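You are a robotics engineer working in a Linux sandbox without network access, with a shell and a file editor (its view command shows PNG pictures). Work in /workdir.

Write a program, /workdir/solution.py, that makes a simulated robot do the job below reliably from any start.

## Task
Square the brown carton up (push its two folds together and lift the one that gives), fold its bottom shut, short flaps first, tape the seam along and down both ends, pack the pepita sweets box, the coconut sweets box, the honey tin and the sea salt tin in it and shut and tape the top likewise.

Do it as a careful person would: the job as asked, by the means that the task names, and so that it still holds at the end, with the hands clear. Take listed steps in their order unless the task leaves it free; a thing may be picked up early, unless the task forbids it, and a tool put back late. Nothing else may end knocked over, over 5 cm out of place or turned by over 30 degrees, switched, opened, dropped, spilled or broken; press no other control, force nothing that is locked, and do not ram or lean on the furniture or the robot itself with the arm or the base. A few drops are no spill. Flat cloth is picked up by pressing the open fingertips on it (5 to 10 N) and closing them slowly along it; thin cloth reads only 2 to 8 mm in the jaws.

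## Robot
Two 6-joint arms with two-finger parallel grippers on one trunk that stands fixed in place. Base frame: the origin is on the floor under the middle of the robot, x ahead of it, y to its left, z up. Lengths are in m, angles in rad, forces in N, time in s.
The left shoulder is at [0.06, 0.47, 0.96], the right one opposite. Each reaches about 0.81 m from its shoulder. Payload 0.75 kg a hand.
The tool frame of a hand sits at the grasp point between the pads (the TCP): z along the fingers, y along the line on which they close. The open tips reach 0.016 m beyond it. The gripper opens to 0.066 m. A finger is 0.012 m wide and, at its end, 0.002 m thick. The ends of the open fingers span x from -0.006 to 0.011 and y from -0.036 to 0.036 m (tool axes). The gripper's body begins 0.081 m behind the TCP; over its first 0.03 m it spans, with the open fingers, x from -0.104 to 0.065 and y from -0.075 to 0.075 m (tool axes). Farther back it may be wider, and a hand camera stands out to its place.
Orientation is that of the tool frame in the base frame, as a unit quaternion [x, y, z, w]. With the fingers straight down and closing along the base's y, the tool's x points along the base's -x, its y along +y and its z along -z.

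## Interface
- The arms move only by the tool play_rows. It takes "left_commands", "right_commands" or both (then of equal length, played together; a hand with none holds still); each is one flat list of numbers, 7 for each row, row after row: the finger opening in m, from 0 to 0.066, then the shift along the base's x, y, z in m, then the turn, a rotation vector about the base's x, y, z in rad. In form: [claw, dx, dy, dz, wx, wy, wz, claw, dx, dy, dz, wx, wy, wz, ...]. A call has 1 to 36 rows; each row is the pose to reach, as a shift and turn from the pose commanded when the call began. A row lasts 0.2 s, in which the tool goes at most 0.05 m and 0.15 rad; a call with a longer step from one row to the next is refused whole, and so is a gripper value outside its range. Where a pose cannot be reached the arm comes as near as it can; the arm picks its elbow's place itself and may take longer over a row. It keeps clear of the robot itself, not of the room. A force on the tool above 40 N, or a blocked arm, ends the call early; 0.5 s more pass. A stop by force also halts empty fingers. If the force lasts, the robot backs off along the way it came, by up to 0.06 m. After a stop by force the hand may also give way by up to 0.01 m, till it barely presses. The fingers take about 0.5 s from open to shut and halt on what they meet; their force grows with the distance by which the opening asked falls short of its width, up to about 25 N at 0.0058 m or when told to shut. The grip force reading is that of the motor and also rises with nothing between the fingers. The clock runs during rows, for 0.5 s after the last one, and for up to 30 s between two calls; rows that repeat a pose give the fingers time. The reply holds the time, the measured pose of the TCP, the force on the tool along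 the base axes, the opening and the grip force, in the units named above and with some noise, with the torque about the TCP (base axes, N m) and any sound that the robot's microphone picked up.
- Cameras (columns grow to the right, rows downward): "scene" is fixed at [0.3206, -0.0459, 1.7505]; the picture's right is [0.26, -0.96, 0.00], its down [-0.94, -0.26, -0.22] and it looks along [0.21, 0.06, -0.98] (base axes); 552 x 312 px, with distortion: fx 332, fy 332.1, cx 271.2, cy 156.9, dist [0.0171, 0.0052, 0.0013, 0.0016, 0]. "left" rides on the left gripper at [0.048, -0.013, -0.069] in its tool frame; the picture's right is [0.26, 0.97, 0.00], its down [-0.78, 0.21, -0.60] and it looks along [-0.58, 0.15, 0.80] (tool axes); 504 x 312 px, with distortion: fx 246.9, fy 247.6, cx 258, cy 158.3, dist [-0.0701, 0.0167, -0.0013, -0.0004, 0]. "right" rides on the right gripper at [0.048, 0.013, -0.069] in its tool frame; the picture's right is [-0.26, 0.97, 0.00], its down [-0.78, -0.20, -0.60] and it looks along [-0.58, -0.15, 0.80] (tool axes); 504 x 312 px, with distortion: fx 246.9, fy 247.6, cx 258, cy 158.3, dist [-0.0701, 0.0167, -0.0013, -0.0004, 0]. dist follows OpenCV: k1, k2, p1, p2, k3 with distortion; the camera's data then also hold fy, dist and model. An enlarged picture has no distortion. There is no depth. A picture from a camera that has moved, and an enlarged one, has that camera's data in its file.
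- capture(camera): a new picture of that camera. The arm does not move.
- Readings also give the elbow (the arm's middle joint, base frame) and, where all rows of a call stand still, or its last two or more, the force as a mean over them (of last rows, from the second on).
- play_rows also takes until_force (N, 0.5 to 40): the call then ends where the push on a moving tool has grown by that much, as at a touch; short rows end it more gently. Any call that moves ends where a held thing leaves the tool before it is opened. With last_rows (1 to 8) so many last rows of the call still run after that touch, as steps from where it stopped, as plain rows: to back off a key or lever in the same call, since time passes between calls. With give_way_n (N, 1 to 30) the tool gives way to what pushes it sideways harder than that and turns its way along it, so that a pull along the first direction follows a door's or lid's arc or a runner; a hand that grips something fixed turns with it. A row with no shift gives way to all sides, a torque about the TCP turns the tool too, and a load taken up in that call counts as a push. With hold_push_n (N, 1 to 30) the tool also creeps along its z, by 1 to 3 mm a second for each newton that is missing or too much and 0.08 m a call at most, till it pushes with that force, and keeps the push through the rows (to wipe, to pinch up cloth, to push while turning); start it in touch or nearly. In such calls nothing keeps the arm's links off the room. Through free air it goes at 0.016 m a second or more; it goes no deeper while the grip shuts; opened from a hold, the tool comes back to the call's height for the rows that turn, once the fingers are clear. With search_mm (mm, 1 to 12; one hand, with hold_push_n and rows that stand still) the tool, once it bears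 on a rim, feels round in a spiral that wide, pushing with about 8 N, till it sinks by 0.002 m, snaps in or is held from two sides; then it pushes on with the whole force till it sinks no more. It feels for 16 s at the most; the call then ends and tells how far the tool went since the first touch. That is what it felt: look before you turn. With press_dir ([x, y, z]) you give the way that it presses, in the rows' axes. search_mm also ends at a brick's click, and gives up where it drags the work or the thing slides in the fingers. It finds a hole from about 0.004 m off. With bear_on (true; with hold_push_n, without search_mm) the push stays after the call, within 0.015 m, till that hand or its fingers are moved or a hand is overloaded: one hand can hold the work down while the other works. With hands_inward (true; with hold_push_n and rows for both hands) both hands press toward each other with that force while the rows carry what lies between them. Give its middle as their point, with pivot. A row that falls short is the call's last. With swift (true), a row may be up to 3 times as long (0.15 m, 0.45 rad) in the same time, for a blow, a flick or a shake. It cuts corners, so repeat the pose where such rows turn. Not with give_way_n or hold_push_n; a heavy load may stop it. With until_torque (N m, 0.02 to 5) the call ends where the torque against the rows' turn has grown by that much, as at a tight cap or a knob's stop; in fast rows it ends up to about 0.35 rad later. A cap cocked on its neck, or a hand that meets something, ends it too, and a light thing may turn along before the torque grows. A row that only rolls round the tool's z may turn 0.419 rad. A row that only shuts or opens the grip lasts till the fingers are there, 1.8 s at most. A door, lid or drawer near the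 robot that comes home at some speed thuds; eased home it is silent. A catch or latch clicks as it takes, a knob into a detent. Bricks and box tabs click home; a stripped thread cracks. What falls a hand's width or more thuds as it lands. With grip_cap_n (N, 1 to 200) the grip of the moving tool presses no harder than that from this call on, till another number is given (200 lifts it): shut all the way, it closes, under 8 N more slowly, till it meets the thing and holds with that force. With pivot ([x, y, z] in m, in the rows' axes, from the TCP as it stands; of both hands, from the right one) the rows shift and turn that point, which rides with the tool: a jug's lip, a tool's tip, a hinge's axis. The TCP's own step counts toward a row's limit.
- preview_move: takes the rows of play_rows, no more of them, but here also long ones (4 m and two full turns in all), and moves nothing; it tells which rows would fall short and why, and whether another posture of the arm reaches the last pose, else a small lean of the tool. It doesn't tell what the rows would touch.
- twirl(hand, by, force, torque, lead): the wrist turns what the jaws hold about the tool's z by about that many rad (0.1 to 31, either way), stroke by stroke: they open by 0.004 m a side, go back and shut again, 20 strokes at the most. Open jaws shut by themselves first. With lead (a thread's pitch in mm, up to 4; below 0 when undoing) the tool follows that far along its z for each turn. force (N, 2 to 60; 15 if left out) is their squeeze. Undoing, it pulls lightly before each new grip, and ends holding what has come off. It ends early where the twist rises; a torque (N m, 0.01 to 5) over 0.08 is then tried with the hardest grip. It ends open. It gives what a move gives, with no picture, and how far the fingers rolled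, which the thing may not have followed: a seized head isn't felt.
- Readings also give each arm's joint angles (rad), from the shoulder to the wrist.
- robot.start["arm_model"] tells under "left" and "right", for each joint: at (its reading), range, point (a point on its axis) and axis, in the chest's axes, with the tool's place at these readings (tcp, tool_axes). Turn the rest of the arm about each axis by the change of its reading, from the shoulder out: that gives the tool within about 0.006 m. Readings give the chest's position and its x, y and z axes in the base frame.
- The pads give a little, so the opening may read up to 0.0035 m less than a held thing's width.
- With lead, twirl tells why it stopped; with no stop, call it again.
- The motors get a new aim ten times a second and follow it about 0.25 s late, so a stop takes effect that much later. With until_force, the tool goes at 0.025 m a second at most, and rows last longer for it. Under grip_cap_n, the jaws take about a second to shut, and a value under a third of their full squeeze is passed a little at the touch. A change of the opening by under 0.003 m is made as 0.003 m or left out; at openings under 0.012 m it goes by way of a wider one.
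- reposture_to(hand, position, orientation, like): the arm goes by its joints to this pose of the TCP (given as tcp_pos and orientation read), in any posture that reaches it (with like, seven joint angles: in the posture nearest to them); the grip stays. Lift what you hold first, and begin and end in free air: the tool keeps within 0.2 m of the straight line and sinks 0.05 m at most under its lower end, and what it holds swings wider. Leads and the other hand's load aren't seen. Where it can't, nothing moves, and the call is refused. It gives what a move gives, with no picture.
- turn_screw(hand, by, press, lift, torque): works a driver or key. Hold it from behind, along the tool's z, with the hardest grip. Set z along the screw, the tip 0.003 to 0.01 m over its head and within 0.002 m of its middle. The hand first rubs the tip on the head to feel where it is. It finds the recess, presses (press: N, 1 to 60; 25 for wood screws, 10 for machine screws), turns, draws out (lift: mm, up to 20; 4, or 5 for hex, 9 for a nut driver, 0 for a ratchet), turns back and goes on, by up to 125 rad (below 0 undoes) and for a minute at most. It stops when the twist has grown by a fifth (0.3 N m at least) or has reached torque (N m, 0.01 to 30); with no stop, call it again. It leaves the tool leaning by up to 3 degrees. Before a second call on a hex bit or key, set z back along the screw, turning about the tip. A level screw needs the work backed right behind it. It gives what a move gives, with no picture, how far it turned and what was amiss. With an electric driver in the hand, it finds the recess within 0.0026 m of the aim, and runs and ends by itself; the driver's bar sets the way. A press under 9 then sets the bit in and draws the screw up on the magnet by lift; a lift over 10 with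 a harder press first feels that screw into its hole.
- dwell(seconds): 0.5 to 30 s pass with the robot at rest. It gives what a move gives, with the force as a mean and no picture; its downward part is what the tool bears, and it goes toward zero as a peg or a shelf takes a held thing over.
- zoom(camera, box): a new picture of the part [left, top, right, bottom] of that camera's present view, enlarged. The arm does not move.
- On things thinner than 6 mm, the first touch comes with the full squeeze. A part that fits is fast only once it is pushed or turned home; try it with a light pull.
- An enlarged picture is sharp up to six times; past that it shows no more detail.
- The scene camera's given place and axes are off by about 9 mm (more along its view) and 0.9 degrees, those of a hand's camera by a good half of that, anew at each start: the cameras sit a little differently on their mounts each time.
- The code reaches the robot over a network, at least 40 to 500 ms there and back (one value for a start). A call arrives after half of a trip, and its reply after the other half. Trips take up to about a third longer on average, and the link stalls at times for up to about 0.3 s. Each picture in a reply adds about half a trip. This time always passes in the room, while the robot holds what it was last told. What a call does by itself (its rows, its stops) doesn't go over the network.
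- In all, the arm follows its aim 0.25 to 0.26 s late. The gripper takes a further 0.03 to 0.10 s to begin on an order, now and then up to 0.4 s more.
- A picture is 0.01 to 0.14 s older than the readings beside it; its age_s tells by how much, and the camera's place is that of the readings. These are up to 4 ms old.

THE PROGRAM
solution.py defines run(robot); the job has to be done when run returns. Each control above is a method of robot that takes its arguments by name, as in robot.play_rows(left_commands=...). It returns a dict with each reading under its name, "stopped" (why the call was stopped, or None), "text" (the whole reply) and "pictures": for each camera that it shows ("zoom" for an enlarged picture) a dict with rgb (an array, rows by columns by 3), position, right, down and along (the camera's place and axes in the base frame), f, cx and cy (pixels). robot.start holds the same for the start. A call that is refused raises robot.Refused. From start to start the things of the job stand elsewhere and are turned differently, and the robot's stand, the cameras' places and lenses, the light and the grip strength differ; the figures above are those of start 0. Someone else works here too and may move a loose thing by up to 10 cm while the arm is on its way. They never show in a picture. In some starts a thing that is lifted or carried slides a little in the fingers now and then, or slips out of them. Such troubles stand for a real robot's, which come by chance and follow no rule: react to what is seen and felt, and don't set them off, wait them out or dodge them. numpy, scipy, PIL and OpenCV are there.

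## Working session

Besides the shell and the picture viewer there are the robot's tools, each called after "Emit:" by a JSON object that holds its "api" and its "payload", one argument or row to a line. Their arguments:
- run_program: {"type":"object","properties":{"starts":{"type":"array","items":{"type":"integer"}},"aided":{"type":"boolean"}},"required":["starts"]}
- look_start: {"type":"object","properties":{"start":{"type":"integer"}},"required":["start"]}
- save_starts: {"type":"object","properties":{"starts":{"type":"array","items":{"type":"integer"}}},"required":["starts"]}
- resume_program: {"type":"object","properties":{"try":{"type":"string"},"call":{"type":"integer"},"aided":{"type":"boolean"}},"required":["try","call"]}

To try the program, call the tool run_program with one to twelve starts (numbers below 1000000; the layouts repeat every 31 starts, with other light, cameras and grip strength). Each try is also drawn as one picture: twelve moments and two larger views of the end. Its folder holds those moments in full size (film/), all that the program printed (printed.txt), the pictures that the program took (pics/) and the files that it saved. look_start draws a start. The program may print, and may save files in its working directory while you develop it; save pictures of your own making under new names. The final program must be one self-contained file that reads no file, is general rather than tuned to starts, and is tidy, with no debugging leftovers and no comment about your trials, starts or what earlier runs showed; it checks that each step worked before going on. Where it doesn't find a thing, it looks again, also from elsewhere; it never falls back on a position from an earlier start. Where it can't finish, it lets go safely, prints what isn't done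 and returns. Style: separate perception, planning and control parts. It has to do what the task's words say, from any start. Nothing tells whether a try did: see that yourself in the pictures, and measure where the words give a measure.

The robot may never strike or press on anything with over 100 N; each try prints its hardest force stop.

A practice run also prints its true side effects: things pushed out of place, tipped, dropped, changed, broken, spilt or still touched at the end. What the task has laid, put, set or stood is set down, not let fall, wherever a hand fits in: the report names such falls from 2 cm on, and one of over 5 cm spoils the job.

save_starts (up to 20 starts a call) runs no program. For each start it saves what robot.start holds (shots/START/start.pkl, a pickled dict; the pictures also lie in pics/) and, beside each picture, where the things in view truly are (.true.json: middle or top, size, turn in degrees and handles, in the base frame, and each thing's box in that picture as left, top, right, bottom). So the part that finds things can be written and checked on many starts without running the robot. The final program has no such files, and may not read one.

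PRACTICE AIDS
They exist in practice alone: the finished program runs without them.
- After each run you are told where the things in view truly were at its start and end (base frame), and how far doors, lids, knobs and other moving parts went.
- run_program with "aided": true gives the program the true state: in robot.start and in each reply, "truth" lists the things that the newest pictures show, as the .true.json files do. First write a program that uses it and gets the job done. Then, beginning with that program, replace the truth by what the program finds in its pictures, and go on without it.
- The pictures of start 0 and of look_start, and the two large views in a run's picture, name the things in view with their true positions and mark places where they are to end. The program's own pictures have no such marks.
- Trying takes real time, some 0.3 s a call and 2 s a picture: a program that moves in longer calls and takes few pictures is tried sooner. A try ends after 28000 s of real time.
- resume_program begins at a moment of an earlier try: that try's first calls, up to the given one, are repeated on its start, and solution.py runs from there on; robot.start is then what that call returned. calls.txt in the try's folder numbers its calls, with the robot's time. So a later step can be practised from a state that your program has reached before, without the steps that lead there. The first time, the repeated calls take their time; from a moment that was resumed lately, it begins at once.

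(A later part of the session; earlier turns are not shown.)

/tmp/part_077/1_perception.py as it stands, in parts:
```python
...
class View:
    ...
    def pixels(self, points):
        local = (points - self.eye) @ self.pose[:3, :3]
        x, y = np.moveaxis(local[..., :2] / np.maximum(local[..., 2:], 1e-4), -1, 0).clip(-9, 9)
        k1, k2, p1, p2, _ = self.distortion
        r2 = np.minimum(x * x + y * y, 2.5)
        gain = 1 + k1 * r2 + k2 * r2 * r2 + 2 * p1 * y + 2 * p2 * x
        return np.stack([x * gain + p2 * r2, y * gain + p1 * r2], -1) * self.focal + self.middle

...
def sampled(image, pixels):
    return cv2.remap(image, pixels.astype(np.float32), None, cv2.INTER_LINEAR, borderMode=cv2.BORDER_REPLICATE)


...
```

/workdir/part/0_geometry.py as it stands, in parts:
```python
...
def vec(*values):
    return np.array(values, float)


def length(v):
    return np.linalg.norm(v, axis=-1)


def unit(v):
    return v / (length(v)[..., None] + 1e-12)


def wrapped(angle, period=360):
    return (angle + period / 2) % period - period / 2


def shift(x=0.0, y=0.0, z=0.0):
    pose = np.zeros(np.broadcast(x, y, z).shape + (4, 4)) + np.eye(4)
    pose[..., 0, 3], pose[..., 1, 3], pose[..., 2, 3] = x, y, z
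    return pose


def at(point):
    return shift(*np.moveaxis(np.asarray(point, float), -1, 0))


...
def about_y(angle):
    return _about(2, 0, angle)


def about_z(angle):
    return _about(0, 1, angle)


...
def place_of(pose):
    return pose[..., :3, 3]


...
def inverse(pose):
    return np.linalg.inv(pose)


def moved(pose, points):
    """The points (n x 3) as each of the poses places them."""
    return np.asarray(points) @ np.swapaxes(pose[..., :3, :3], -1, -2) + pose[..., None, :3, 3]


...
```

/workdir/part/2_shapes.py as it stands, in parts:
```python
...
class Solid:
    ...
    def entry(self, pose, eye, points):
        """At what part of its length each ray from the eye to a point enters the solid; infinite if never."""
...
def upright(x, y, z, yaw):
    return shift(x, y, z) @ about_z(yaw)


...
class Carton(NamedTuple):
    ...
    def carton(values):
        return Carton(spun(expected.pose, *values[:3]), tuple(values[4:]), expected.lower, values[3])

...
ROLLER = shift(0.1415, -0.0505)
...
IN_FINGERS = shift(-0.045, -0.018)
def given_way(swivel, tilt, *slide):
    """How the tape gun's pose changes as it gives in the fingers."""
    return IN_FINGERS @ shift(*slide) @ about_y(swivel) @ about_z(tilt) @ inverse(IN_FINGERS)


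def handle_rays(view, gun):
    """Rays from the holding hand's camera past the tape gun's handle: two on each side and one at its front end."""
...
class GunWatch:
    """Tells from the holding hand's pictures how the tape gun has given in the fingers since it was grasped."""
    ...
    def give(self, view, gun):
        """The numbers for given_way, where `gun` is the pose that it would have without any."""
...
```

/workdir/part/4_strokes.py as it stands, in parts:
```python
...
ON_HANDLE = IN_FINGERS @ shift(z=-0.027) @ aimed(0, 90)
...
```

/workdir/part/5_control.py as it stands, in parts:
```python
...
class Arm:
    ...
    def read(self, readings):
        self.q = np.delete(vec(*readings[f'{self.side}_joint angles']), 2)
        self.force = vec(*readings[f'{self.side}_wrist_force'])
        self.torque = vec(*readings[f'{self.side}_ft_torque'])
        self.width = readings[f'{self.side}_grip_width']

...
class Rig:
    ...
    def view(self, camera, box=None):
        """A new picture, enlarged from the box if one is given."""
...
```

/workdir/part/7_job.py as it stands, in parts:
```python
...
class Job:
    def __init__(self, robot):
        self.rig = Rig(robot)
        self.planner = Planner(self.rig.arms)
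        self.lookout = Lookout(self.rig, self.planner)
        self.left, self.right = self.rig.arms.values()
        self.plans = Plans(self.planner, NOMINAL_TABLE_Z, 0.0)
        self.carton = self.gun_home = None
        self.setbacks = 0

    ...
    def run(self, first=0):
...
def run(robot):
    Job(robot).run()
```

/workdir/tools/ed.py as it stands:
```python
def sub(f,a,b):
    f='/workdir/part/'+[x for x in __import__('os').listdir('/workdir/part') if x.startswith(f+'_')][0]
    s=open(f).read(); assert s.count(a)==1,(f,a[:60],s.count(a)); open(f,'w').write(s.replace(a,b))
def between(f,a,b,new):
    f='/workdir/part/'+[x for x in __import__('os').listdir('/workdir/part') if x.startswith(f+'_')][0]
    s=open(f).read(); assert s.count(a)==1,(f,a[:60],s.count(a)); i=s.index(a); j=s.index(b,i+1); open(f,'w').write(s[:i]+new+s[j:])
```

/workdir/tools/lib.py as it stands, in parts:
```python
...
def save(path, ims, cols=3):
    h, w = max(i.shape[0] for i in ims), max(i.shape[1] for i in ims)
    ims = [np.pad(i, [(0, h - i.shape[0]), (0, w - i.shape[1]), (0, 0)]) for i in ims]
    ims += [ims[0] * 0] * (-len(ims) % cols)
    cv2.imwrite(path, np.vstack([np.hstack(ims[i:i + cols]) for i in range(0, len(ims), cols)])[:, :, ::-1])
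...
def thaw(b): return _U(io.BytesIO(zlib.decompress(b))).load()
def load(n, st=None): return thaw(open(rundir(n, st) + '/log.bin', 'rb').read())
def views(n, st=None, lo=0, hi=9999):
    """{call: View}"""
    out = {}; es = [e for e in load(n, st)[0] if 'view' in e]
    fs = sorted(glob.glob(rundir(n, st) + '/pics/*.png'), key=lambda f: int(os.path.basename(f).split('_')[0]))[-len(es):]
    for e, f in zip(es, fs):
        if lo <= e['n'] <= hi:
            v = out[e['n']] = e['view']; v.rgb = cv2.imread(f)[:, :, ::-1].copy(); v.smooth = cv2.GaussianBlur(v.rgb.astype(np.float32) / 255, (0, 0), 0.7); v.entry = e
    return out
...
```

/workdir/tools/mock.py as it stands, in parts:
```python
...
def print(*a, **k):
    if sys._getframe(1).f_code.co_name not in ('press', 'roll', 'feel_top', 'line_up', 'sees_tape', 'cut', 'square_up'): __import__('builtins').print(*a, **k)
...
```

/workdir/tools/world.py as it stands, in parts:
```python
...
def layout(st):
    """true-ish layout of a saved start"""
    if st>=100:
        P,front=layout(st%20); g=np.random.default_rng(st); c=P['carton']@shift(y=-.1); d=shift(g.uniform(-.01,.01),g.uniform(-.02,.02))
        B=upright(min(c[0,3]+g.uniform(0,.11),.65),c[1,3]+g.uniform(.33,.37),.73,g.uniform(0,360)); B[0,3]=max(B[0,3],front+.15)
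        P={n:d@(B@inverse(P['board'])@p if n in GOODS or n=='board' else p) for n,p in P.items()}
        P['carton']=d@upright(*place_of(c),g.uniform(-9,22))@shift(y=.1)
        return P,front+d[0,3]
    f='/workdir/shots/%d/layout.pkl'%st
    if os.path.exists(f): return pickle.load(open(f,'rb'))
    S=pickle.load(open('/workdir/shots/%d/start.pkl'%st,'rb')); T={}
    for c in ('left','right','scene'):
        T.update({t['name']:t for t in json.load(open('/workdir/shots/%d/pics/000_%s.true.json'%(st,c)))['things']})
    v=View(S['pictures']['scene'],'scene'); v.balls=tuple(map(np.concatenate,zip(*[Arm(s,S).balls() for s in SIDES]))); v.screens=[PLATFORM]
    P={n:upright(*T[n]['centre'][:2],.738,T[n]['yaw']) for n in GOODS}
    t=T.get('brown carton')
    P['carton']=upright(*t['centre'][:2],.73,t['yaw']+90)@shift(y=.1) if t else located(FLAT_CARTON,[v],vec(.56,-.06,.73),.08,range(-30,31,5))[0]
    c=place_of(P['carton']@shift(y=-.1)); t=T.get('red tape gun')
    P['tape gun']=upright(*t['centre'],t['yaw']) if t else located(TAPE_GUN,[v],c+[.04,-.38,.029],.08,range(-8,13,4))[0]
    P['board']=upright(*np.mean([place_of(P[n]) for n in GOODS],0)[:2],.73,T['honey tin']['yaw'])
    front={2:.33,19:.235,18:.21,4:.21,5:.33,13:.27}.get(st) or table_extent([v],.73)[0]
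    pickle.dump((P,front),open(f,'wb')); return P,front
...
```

View /tmp/a.png

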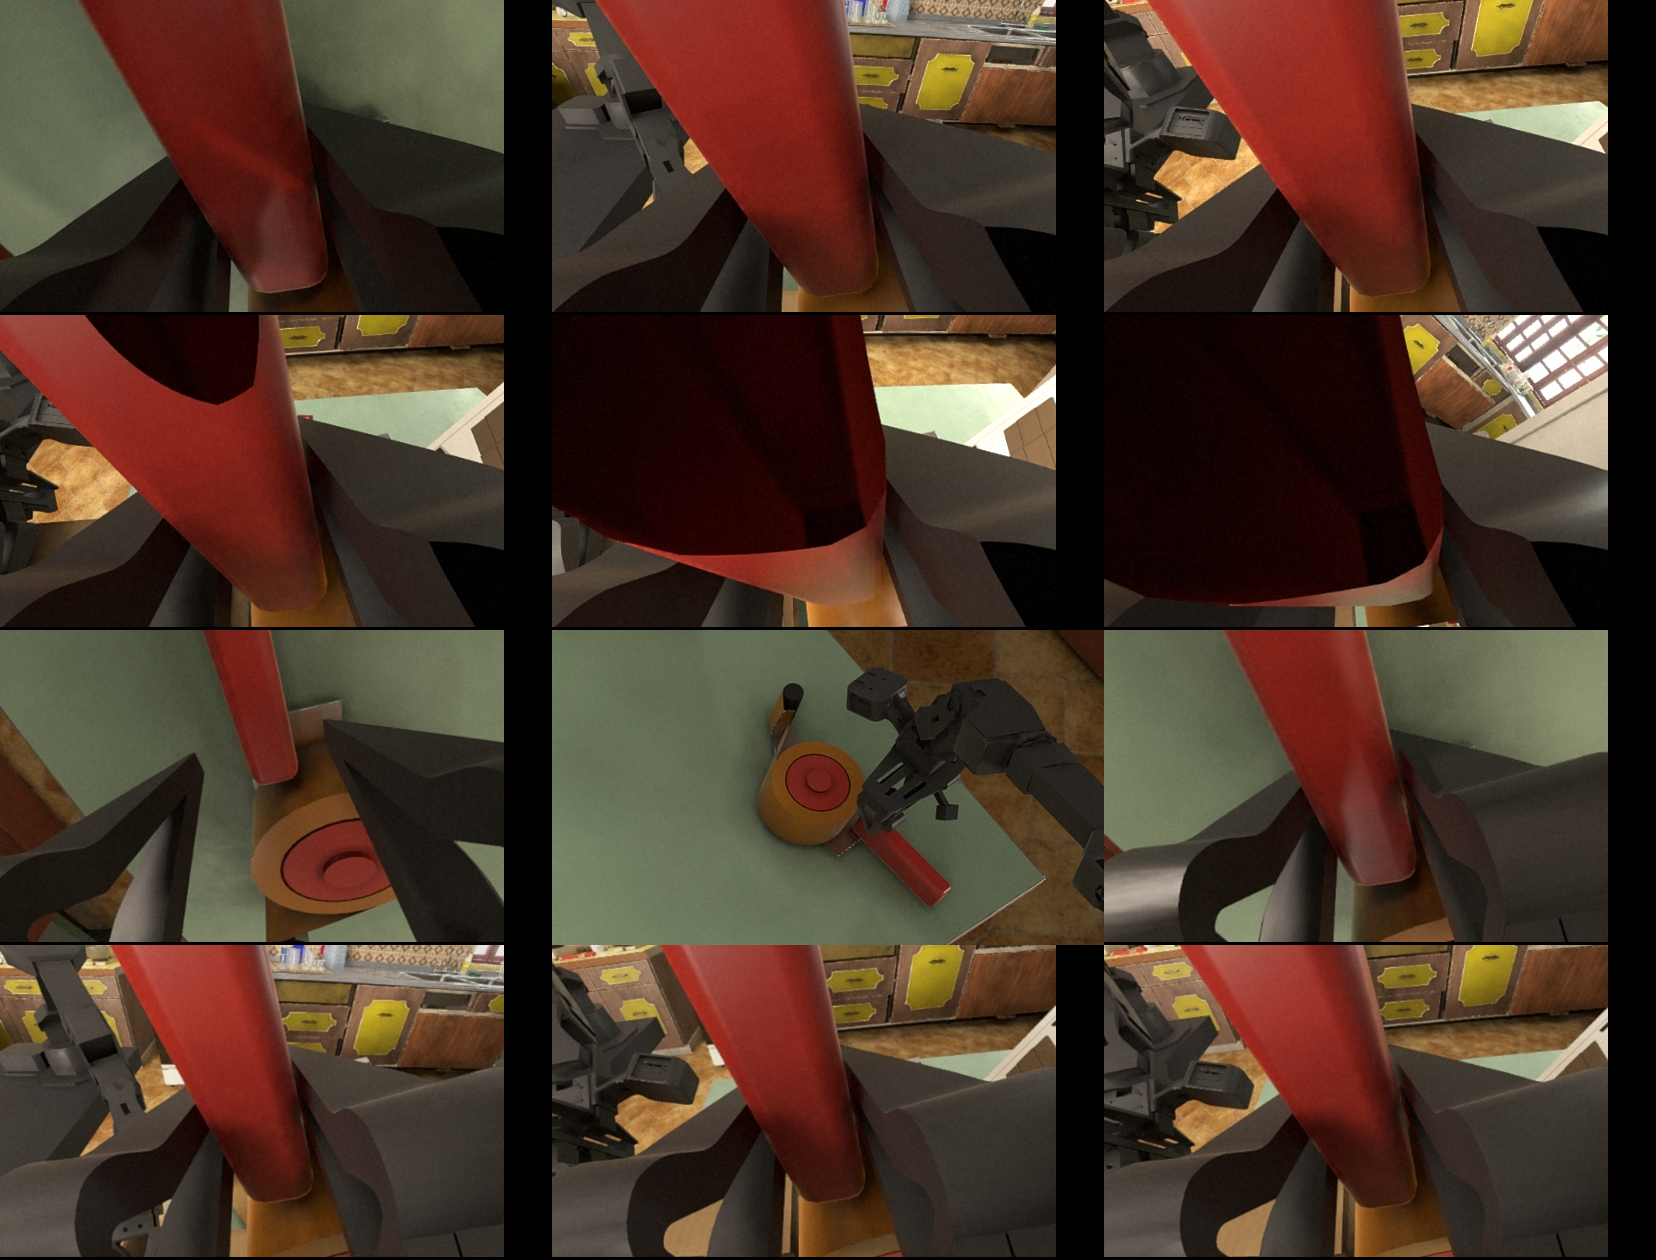

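```bash
cd /workdir; cat > tools/gunsum.py <<'E'
#!/usr/bin/env python3
import subprocess,sys,re
for r in sys.argv[1:]:
    out=subprocess.run(['python3','/workdir/tools/guntrace.py',r,'200','2000'],capture_output=True,text=True).stdout
    print('==',r); prev=None; seg=[]
    def flush():
        if not seg: return
        k=seg[0][1]
        if k=='press': print('P%d:y%d..%d,sw%d>%d,%s'%(seg[0][0],min(s[3] for s in seg),max(s[3] for s in seg),seg[0][5],seg[-1][5],''.join(s[6] for s in seg)),end=' ')
        elif k=='bear_gun': print('B'+'/'.join(str(s[5]) for s in seg),end=' ')
        elif k=='grasp': print('\n ',end='')
    for l in out.splitlines():
        m=re.match(r'(\d+) (\S+) roller \[(-?\d+) (-?\d+) (-?\d+)\] pitch \S+ sw (\S+)',l)
        e=(int(m[1]),m[2],int(m[3]),int(m[4]),int(m[5]),int(m[6]),'r'*('rip' in l)+'S'*('snap' in l))
        if seg and e[1]!=seg[0][1]: flush(); seg=[]
        seg.append(e)
    flush(); print()
E
python3 tools/gunsum.py 78/3 78/18 78/14 78/1 75/7 75/12 | cut -c1-600; grep -E "^\[sw|bare|SETB" runs/078_start3/out.txt | cut -c1-400
```

```text
== 78/3

 
[sw4.4 -2 2 0.7] [sw4.1 -1 3 0.7] 5.2/0 6.0/1r 6.5/2r | [sw4.5 -1 2 0.7] 10.4/2r 8.8/2 [sw4.8 -1 2 0.6] 10.1/4 9.8/4 9.3/4 [sw3.2 -1 2 0.6] 10.6/2 11.8/4 | 10.7/6 10.5/6S [sw3.2 -1 2 0.7] 10.6/2 9.1/3 10.4/4 [sw3.4 -1 2 0.8] 10.0/2 10.5/4 10.3/4 [sw3.7 -1 3 0.9] 10.6/2 10.5/5 | [sw4.2 -2 3 1.2] 5.6/-2 5.4/-3 [sw3.0 -4 3 1.4] 6.1/-2 6.3/-2 | 5.0/-2 5.1/-4 5.2/-4 off 
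bare 15 445 SETBACK the tape has gaps attempt:1912>seal:2267>tape_seam:2192
[sw5.2 -3 2 0.6] [sw3.6 -1 1 0.7] 5.6/1 6.0/2r 6.5/3r | [sw4.1 -1 1 0.8] 8.4/1r 8.7/4r 10.1/4r | 11.0/6 9.7/6r 9.6/6r 9.3/6r | [sw4.3 -1 2 0.8] 4.9/-3 5.5/-4 [sw1.9 -4 1 1.2] 5.8/-1r 6.1/-2r | 5.8/-3r 5.5/-4S off 
bare 0 572 t761 shut and tap carton [ 0.433 -0.084  0.848] yaw -2.0 sk 2 fl [84 81 94 81] | true [ 0.445 -0.009  0.851] 178.0 LW=87 RBF=93
[sw5.7 -1 3 1.1] [sw4.6 -1 2 0.8] 5.4/1rSr 5.7/2r 5.4/2r | [sw8.0 -0 5 1.5] 9.2/3r 8.3/3r 8.7/4r | 9.5/5 8.4/5r 9.6/5r 8.4/5r | [sw7.6 -0 4 1.2] 5.0/-1r 5.5/-2r | 5.0/-2r 4.8/-4S off 
bare 0 1114 t1471 shut and tap carton [ 0.482 -0.098  0.781] yaw -11.6 sk -3 fl [90 89 90 78] | true [ 0.5   -0.024  0.782] -11.0 LW=87Traceback (most recent call last):
  File "/workdir/tools/gunsum.py", line 14, in <module>
    e=(int(m[1]),m[2],int(m[3]),int(m[4]),int(m[5]),int(m[6]),'r'*('rip' in l)+'S'*('snap' in l))
           ~^^^
TypeError: 'NoneType' object is not subscriptable
```

```bash
cd /workdir; sed -i "s/^        e=(int/        if not m: continue\n        e=(int/; s/(\\\\d+) (\\\\S+) roller/(\\\\d+) (\\\\S*) ?roller/" tools/gunsum.py; python3 tools/gunsum.py 78/3 78/18 78/14 78/1 75/7 75/12 | grep -v '^ *$' | cut -c1-520
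```

```text
== 78/3
 B0 P323:y-13..-8,sw0>0,rr P334:y-14..-11,sw1>0,r P342:y-15..-12,sw1>0, P353:y-15..-14,sw-1>-1,S P375:y-17..-16,sw-1>-1, P383:y-20..-16,sw-1>-1, P393:y-21..-19,sw-1>-2, P404:y-22..-20,sw-1>-1, P413:y-23..-20,sw-1>-3, B2/3/0/0 
 B0 P497:y-12..-4,sw0>0,rr P509:y-12..-7,sw0>0,rrrrr P532:y-18..-16,sw0>-1, P541:y-18..-15,sw-2>-3,rrrS B1/1/-1/-1 
 B3 P1048:y-2..3,sw5>5,rSrr P1059:y-10..-6,sw5>5,rrr P1071:y-7..-5,sw5>5,rrr P1083:y-12..-6,sw6>4,rrrS B5/5/0/0 
== 78/18
 B-1 P314:y-14..-9,sw0>3,rr P329:y-9..-6,sw4>4,rrr P344:y-7..-5,sw3>4,rrr P355:y-15..-13,sw2>3,rS B7/3/1 
 B0 P457:y-10..-4,sw-1>3,rr P473:y-6..-1,sw4>3,rrr P489:y-4..-1,sw3>4,rrr P499:y-20..-3,sw3>0,r P509:y-8..-5,sw-1>0,rrS B3/1/1 
 B0 P604:y-9..-3,sw0>3,rr P620:y-5..-2,sw5>4,rrr P633:y-11..-1,sw3>3,rrr B3 B3/3/2 
 B1 P730:y-23..-20,sw14>17, P742:y165..165,sw1>1, B1 B1/-1/0 
 B2 P836:y-25..-19,sw14>17, B29 B29/4/2 
== 78/14
 P350:y-3..1,sw5>7,r P361:y-1..3,sw7>10,rr P377:y-31..-20,sw8>10, P386:y-33..-23,sw10>11, P397:y-29..-21,sw10>10, P409:y-28..-27,sw9>10,S P416:y-28..-22,sw8>8, P426:y-17..-6,sw8>6,r P437:y-16..-11,sw4>4,rr P448:y-19..-15,sw5>5,rSrrS B3/3 
 B3 P530:y-5..-1,sw4>4,rrr P542:y-8..-2,sw6>6,rrr P555:y-11..-8,sw5>4,r P565:y-10..-5,sw4>4,rrrr P579:y-18..-14,sw3>1, P591:y-22..-18,sw1>2,S B6/4/2 
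 B2 P688:y-7..-4,sw2>4,rrr P702:y-9..-4,sw4>5,rrr P713:y-7..-5,sw5>5,rrrr P725:y-11..-7,sw5>5,rrrS B8/0/1 
== 78/1
 P319:y-33..-22,sw7>9, P328:y-41..-29,sw10>13, P342:y-9..8,sw21>24,rr P360:y14..26,sw25>23,rrr P374:y15..22,sw23>23,rrrr P385:y18..24,sw24>25, B25 B24 
 P462:y-5..1,sw3>4,rrr P475:y-46..-41,sw5>4, P484:y-35..-30,sw5>4, P495:y-31..-29,sw4>4, P506:y-33..-29,sw3>3,S P513:y-19..-16,sw4>4, P523:y-24..-20,sw4>3, P533:y-55..-50,sw4>3, P544:y-29..-23,sw-1>-2, P553:y-71..-64,sw-6>-9, B3 
 P710:y0..3,sw1>2,rr P721:y-4..3,sw2>2,rrr B2 
 P798:y-8..-2,sw0>0,rr P811:y-14..-10,sw11>10,r P820:y-12..-7,sw16>13, P834:y-35..-33,sw15>14, B14 
== 75/7
 P342:y3..6,sw1>0,rr P352:y1..5,sw1>1,rrr P363:y-2..1,sw0>0,rrr P373:y-16..-3,sw-1>-4,rrrS 
 B1 P876:y7..14,sw2>2,rrSrr P888:y-3..2,sw2>2,rrrr P901:y-2..0,sw1>1,rrr P913:y-18..-9,sw-2>-5,r P922:y-1..5,sw-6>-6,rrS B-2/0/0 
== 75/12
 B0 P331:y-5..0,sw1>1,rr P342:y-1..3,sw1>1,rrr P356:y-2..3,sw1>1,rrr P368:y-7..-3,sw1>0,rrrS B7/1/1 
 B0 P882:y-2..0,sw0>0,rrSr P893:y-1..2,sw1>1,rrrr P906:y-2..2,sw0>1,rrr P916:y-2..1,sw1>0,rrrrS B0/10/3/2 
```

```bash
cd /workdir
cat > /tmp/v.py <<'E'
exec(open('/workdir/tools/lib.py').read())
ims=[]
for r,s in ((75,7),(75,12),(75,3),(75,18)):
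    V={n:v for n,v in views(r,s,300,400).items() if 'held_gun' in v.entry['where'] and v.camera=='scene'}; print(s,list(V))
    ims+=[v.rgb for v in list(V.values())[:3]]
save('/tmp/a.png',ims[:12],3)
E
python3 /tmp/v.py
```

```text
7 []
12 []
3 []
18 []Traceback (most recent call last):
  File "/tmp/v.py", line 6, in <module>
    save('/tmp/a.png',ims[:12],3)
    ~~~~^^^^^^^^^^^^^^^^^^^^^^^^^
  File "<string>", line 7, in save
ValueError: max() iterable argument is empty
```

View /tmp/a.png

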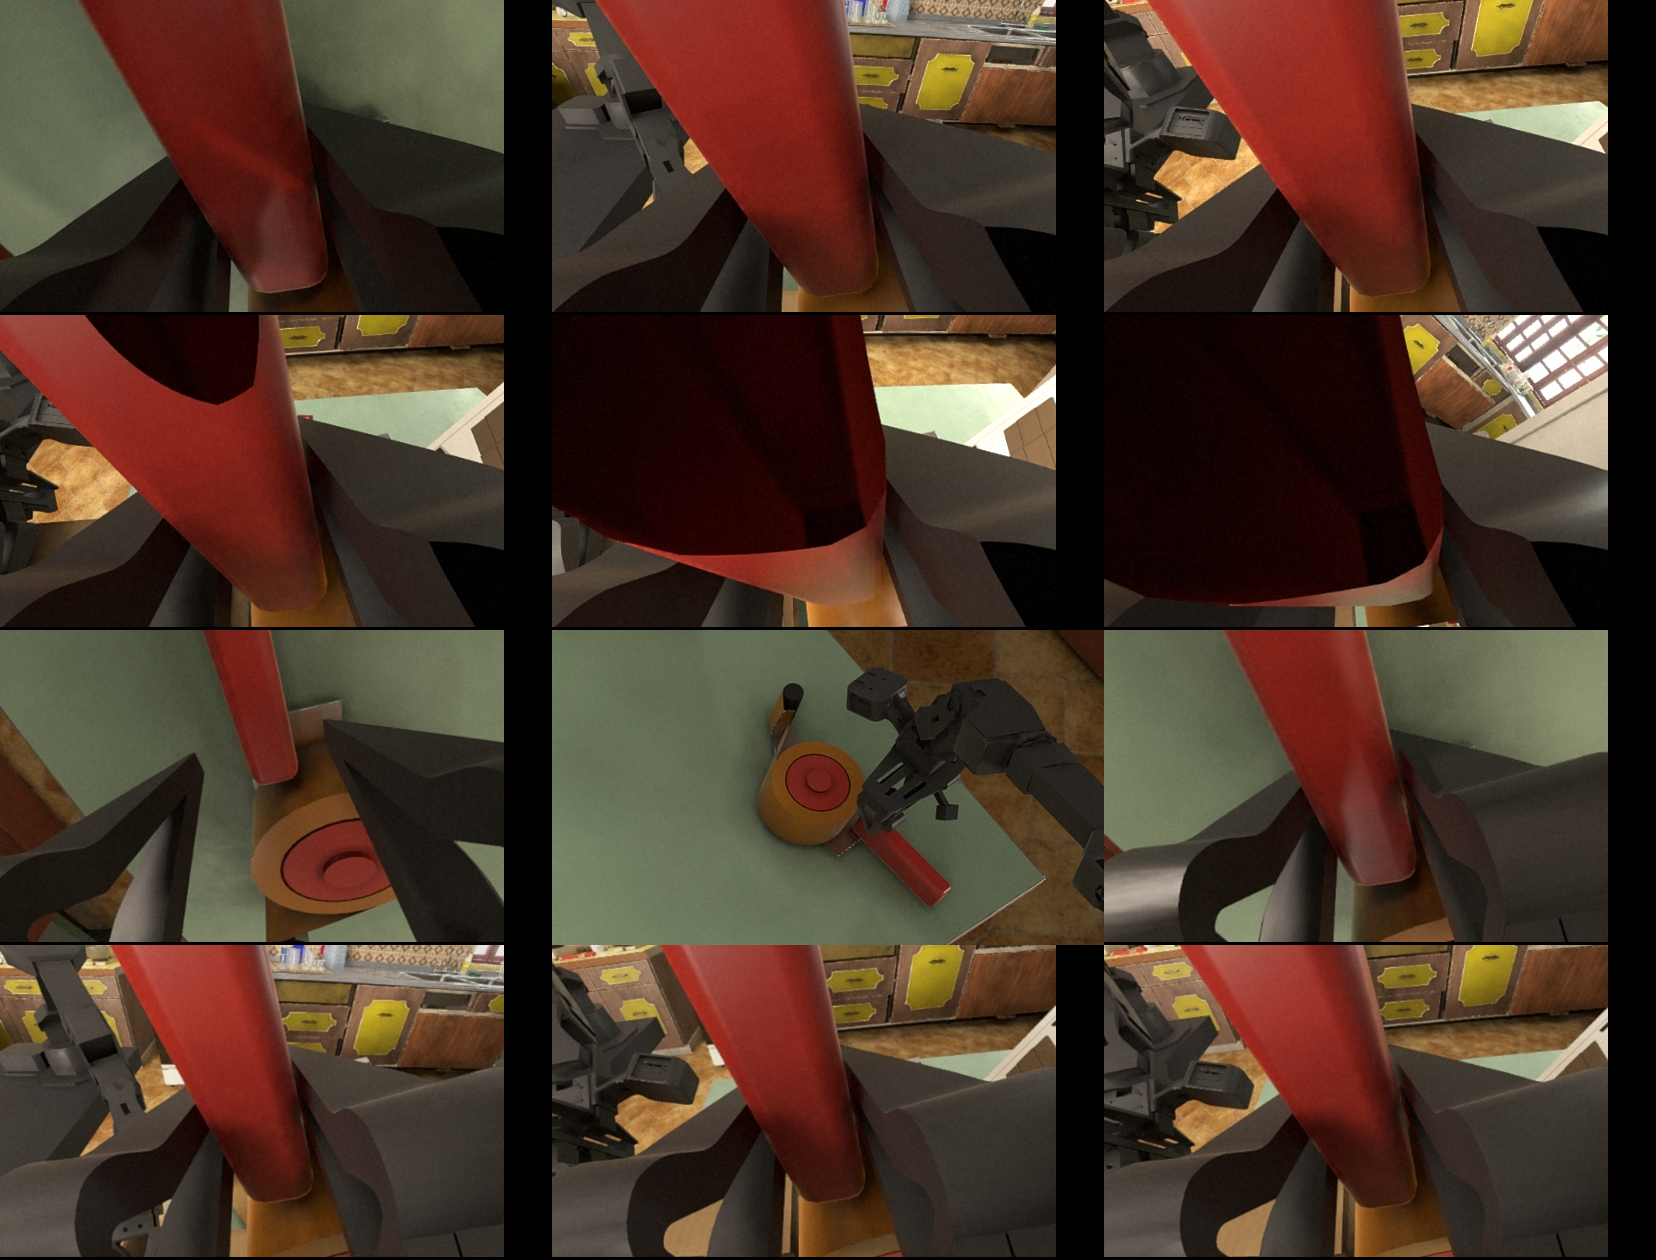

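```bash
cd /workdir; cat > /tmp/v.py <<'E'
exec(open('/workdir/tools/lib.py').read())
ims=[]
for r,s in ((75,7),(75,12),(75,3),(75,18)):
    V={n:v for n,v in views(r,s,300,400).items() if v.camera=='scene' and 'find' not in v.entry['where'] and 'confirm' not in v.entry['where'] and 'sees_tape' not in v.entry['where']}; print(s,[(n,v.entry['where'][-40:]) for n,v in V.items()][:2],list(V))
    ims+=[v.rgb[:,100:460] for v in list(V.values())[:3]]
save('/tmp/b.png',ims[:12],3)
E
python3 /tmp/v.py
```

```text
7 [(332, '>feel_top>line_up>swivel>scene_view>view'), (340, 'tape:2116>line_up>swivel>scene_view>view')] [332, 340, 350, 371]
12 [(321, '>feel_top>line_up>swivel>scene_view>view'), (329, 'tape:2116>line_up>swivel>scene_view>view')] [321, 329, 340, 366]
3 [(315, '>feel_top>line_up>swivel>scene_view>view'), (323, 'tape:2116>line_up>swivel>scene_view>view')] [315, 323, 336, 344, 354, 374, 385, 400]
18 [(303, '>feel_top>line_up>swivel>scene_view>view'), (311, 'tape:2116>line_up>swivel>scene_view>view')] [303, 311, 322, 339, 347, 357, 375, 386, 400]
```

View /tmp/b.png

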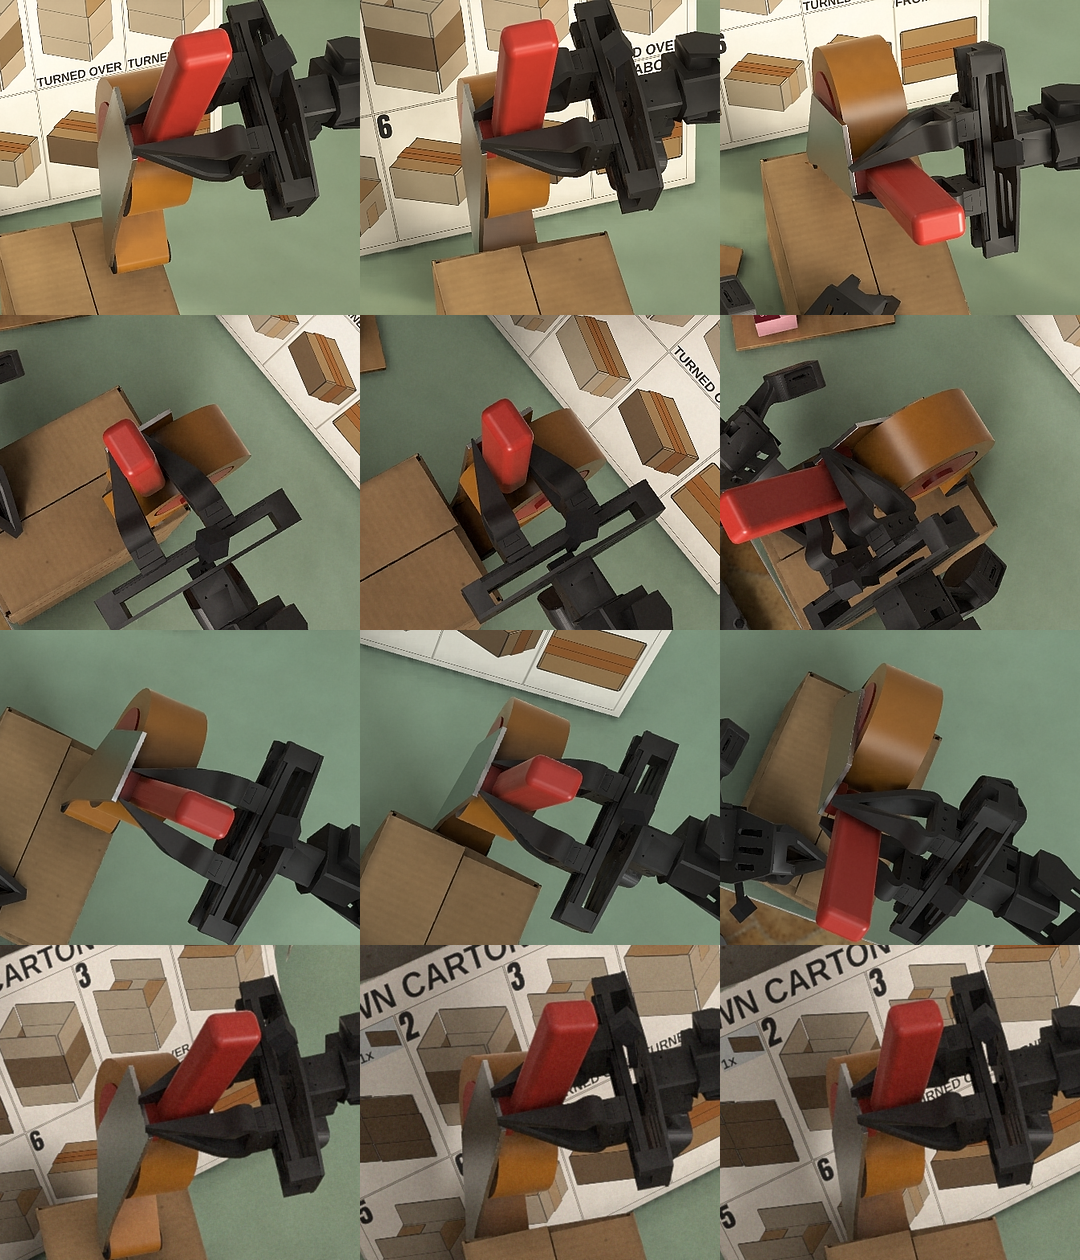

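```bash
cd /workdir; cat > tools/gundata.py <<'E'
exec(open('/workdir/tools/lib.py').read())
from scipy.optimize import least_squares
def gundata(runs):
    D=[]
    for r,s in runs:
        log,marks=load(r,s); V=views(r,s); T={}; ref=None
        for e in log:
            T.update({t['name'].replace('brown carton ', ''): t for t in e.get('truth', [])})
            if 'view' in e and 'sight' in e['where'] and e['view'].camera=='right':
                G0=e['arms']['right'][1]@inverse(ON_HANDLE); g=T['red tape gun']; c=T['brown carton']
                C = upright(*c['centre'], c['yaw']); k=1 if abs(c['yaw'])>90 else -1
                C = upright(*place_of(C @ shift(y=.072*k)), wrapped(c['yaw'], 180))
                def G(v): return at(vec(*g['centre']) - place_of(G0)) @ G0 @ about_y(v[0]) @ about_z(v[1])
                v = least_squares(lambda v: moved(G(v), [(-.0935, -.018, 0)])[0] - g['handles'][0], [0, 0]).x
                d=dict(tag='%d/%d:%d'%(r,s,e['n']),view=V[e['n']],gun=G0,sw=v[0],tl=v[1],true=G(v),C=C,slide=place_of(inverse(G0@IN_FINGERS)@G(v)@IN_FINGERS))
                if '__init__' in e['where']:
                    ref=d; frame=thaw(marks[min(m for m in marks if m>e['n'])])[0].carton.pose
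                else: D.append(dict(d,ref=ref,frame=frame))
    return D
E
cat > /tmp/g.py <<'E'
exec(open('/workdir/tools/gundata.py').read())
D=gundata([(78,1),(78,3),(78,14),(78,18)]); print(len(D))
ims=[]; seen=set()
for d in D:
  for x in (d['ref'],d):
    if x['tag'] in seen: continue
    seen.add(x['tag']); v=x['view']; u,w=v.pixels(place_of(x['gun']@IN_FINGERS@shift(.022,0,.012))).astype(int)
    im=np.pad(v.rgb,((0,80),(0,0),(0,0)))[w-60:w+40,u-60:u+60].copy(); im=np.uint8(255*(im/255.)**.6)
    cv2.putText(im,x['tag'][3:]+' %d'%round(x['sw']),(2,10),0,.35,(255,255,255)); ims.append(im)
save('/tmp/a.png',ims,13)
E
python3 /tmp/g.py
```

```text
81
```

View /tmp/a.png

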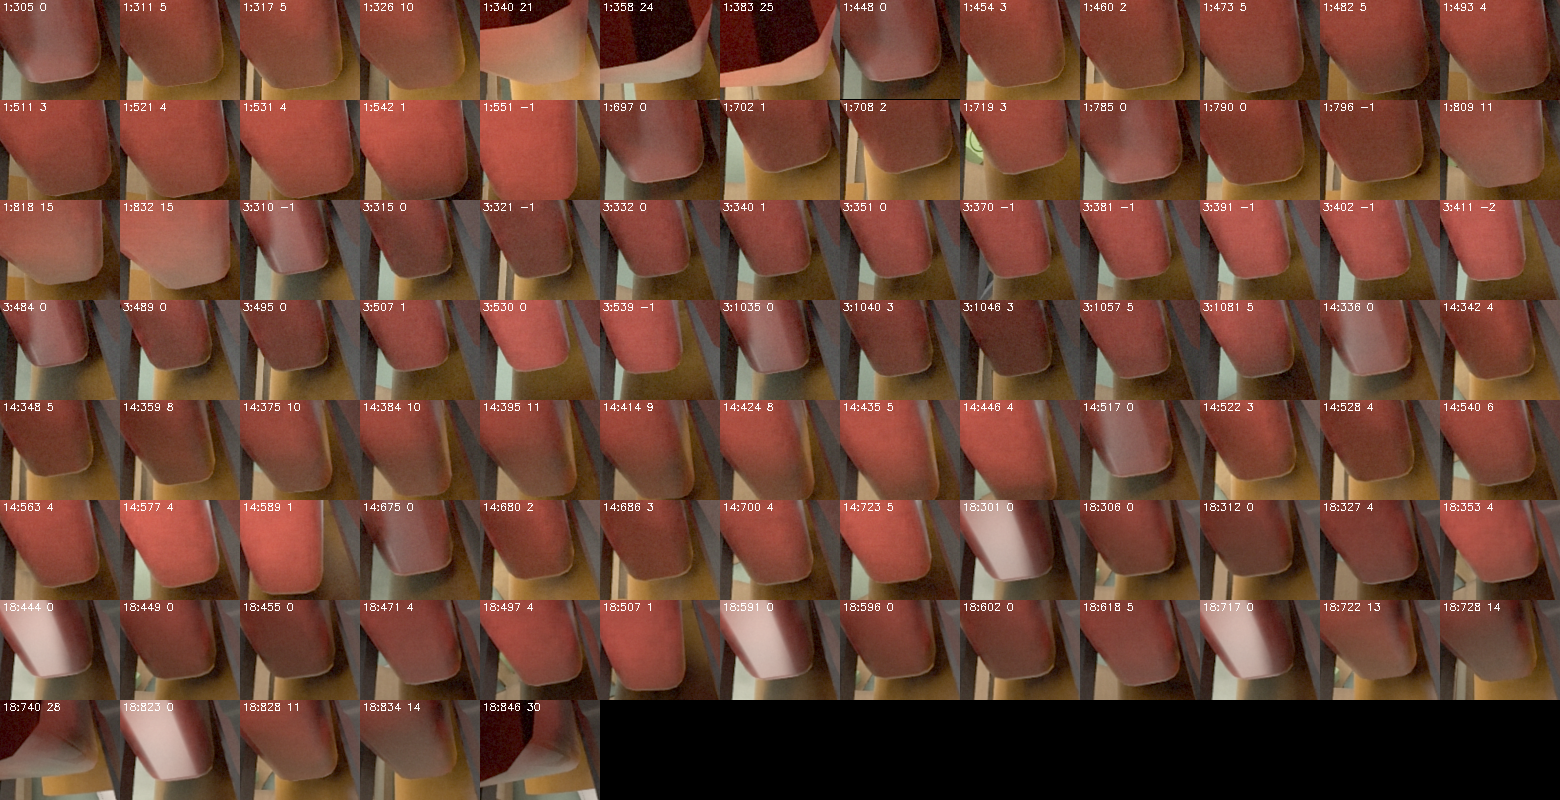

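```bash
cd /workdir; cat > /tmp/e.py <<'E'
exec(open('/workdir/tools/ed.py').read())
between('2',"    spine = moved(gun @ IN_FINGERS","\n\nclass GunWatch",'''    lines = moved(gun @ IN_FINGERS @ shift(np.linspace(0.012, 0.042, 150), 0, 0.012),
                  np.outer(np.linspace(-0.006, 0.006, 24), Y))
    steps = length(cv2.Sobel(view.smooth ** 0.5, -1, 0, 1))
    profile = sampled(steps, view.pixels(lines)).mean(1)
    return unit(np.array([*rays, lines[profile.argmax()].mean(0) - view.eye]))
''')
E
python3 /tmp/e.py; cat > /tmp/g.py <<'E'
exec(open('/workdir/tools/gundata.py').read())
D=gundata([(78,1),(78,3),(78,14),(78,18)]); ims=[]; seen=set()
def draw(x):
    v=x['view']; im=np.uint8(255*(v.rgb/255.)**.7)
    for u,w in v.pixels(v.eye+handle_rays(v,x['gun'])): cv2.circle(im,(int(u*16),int(w*16)),24,(0,255,255),-1,cv2.LINE_AA,4)
    cv2.putText(im,x['tag'],(2,300),0,.5,(255,255,255)); return im[:,:400]
for d in D:
    try: g=GunWatch(d['ref']['view'],d['ref']['gun']).give(d['view'],d['gun'])
    except Setback: print(d['tag'],'unseen',round(d['sw'])); continue
    y=place_of(inverse(d['frame'])@d['gun']@given_way(*g)@ROLLER)[1]; yt=place_of(inverse(d['C'])@d['true']@ROLLER)[1]
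    print('%s sw %.0f/%.0f x%.0f dy %.0f |'%(d['tag'][3:],g[0],d['sw'],g[2]*1e3,1e3*(y-yt)),end=' ')
    if d['tag'][3:] in ('3:315','18:306','14:342','18:722'): ims+=[draw(d['ref']),draw(d)]
save('/tmp/a.png',ims,4)
E
python3 /tmp/g.py
```

```text
1:311 sw 6/5 x6 dy 2 | 1:317 sw 6/5 x7 dy 3 | 1:326 sw 10/10 x11 dy 2 | 1:340 sw 14/21 x11 dy -24 | 1:358 sw 13/24 x9 dy -33 | 1:383 sw 13/25 x10 dy -42 | 1:454 sw 3/3 x4 dy 4 | 1:460 sw 3/2 x5 dy 5 | 1:473 sw 5/5 x7 dy 2 | 1:482 sw 4/5 x7 dy 1 | 1:493 sw 4/4 x8 dy 1 | 1:511 sw 4/3 x7 dy 3 | 1:521 sw 4/4 x8 dy 4 | 1:531 sw 5/4 x8 dy 5 | 1:542 sw 3/1 x5 dy 12 | 1:551 sw 0/-1 x4 dy 11 | 1:702 sw -0/1 x-3 dy -3 | 1:708 sw 1/2 x-2 dy -3 | 1:719 sw 0/3 x-2 dy -5 | 1:790 sw 0/-0 x1 dy 5 | 1:796 sw 1/-1 x1 dy 8 | 1:809 sw 9/11 x8 dy -4 | 1:818 sw 12/15 x7 dy -9 | 1:832 sw 13/15 x11 dy -8 | 3:315 sw 4/-0 x4 dy 11 | 3:321 sw 4/-1 x4 dy 12 | 3:332 sw 4/0 x4 dy 10 | 3:340 sw 4/1 x3 dy 10 | 3:351 sw 3/-0 x3 dy 11 | 3:370 sw 3/-1 x3 dy 14 | 3:381 sw 3/-1 x4 dy 15 | 3:391 sw 3/-1 x4 dy 17 | 3:402 sw 4/-1 x4 dy 19 | 3:411 sw 3/-2 x4 dy 17 | 3:489 sw 5/-0 x3 dy 14 | 3:495 sw 3/0 x2 dy 6 | 3:507 sw 4/1 x3 dy 8 | 3:530 sw 4/0 x3 dy 10 | 3:539 sw 2/-1 x2 dy 8 | 3:1040 sw 5/3 x4 dy 6 | 3:1046 sw 4/3 x3 dy 4 | 3:1057 sw 8/5 x6 dy 7 | 3:1081 sw 7/5 x6 dy 8 | 14:342 sw 5/4 x3 dy 5 | 14:348 sw 6/5 x3 dy 6 | 14:359 sw 9/8 x9 dy 5 | 14:375 sw 7/10 x12 dy -7 | 14:384 sw 7/10 x13 dy -8 | 14:395 sw 19/11 x-5 dy 33 | 14:414 sw 14/9 x0 dy 23 | 14:424 sw 12/8 x2 dy 19 | 14:435 sw 8/5 x8 dy 12 | 14:446 sw 9/4 x10 dy 19 | 14:522 sw 6/3 x4 dy 9 | 14:528 sw 6/4 x5 dy 5 | 14:540 sw 7/6 x8 dy 3 | 14:563 sw 6/4 x8 dy 7 | 14:577 sw 6/4 x8 dy 6 | 14:589 sw 2/1 x8 dy 3 | 14:680 sw 5/2 x3 dy 9 | 14:686 sw 5/3 x4 dy 9 | 14:700 sw 7/4 x7 dy 8 | 14:723 sw 7/5 x7 dy 6 | 18:306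 sw 4/-0 x1 dy 15 | 18:312 sw 4/0 x1 dy 15 | 18:327 sw 6/4 x6 dy 6 | 18:353 sw 6/4 x5 dy 3 | 18:449 sw 4/-0 x3 dy 13 | 18:455 sw 4/-0 x3 dy 12 | 18:471 sw 5/4 x7 dy -0 | 18:497 sw 5/4 x8 dy 2 | 18:507 sw 0/1 x5 dy -4 | 18:596 sw 3/-0 x2 dy 12 | 18:602 sw 3/-0 x3 dy 13 | 18:618 sw 5/5 x7 dy 0 | 18:722 sw 12/13 x9 dy -3 | 18:728 sw 14/14 x12 dy -1 | 18:740 sw -77/28 x-44 dy -192 | 18:828 sw 11/11 x9 dy -1 | 18:834 sw 15/14 x11 dy 0 | 78/18:846 unseen 30
```

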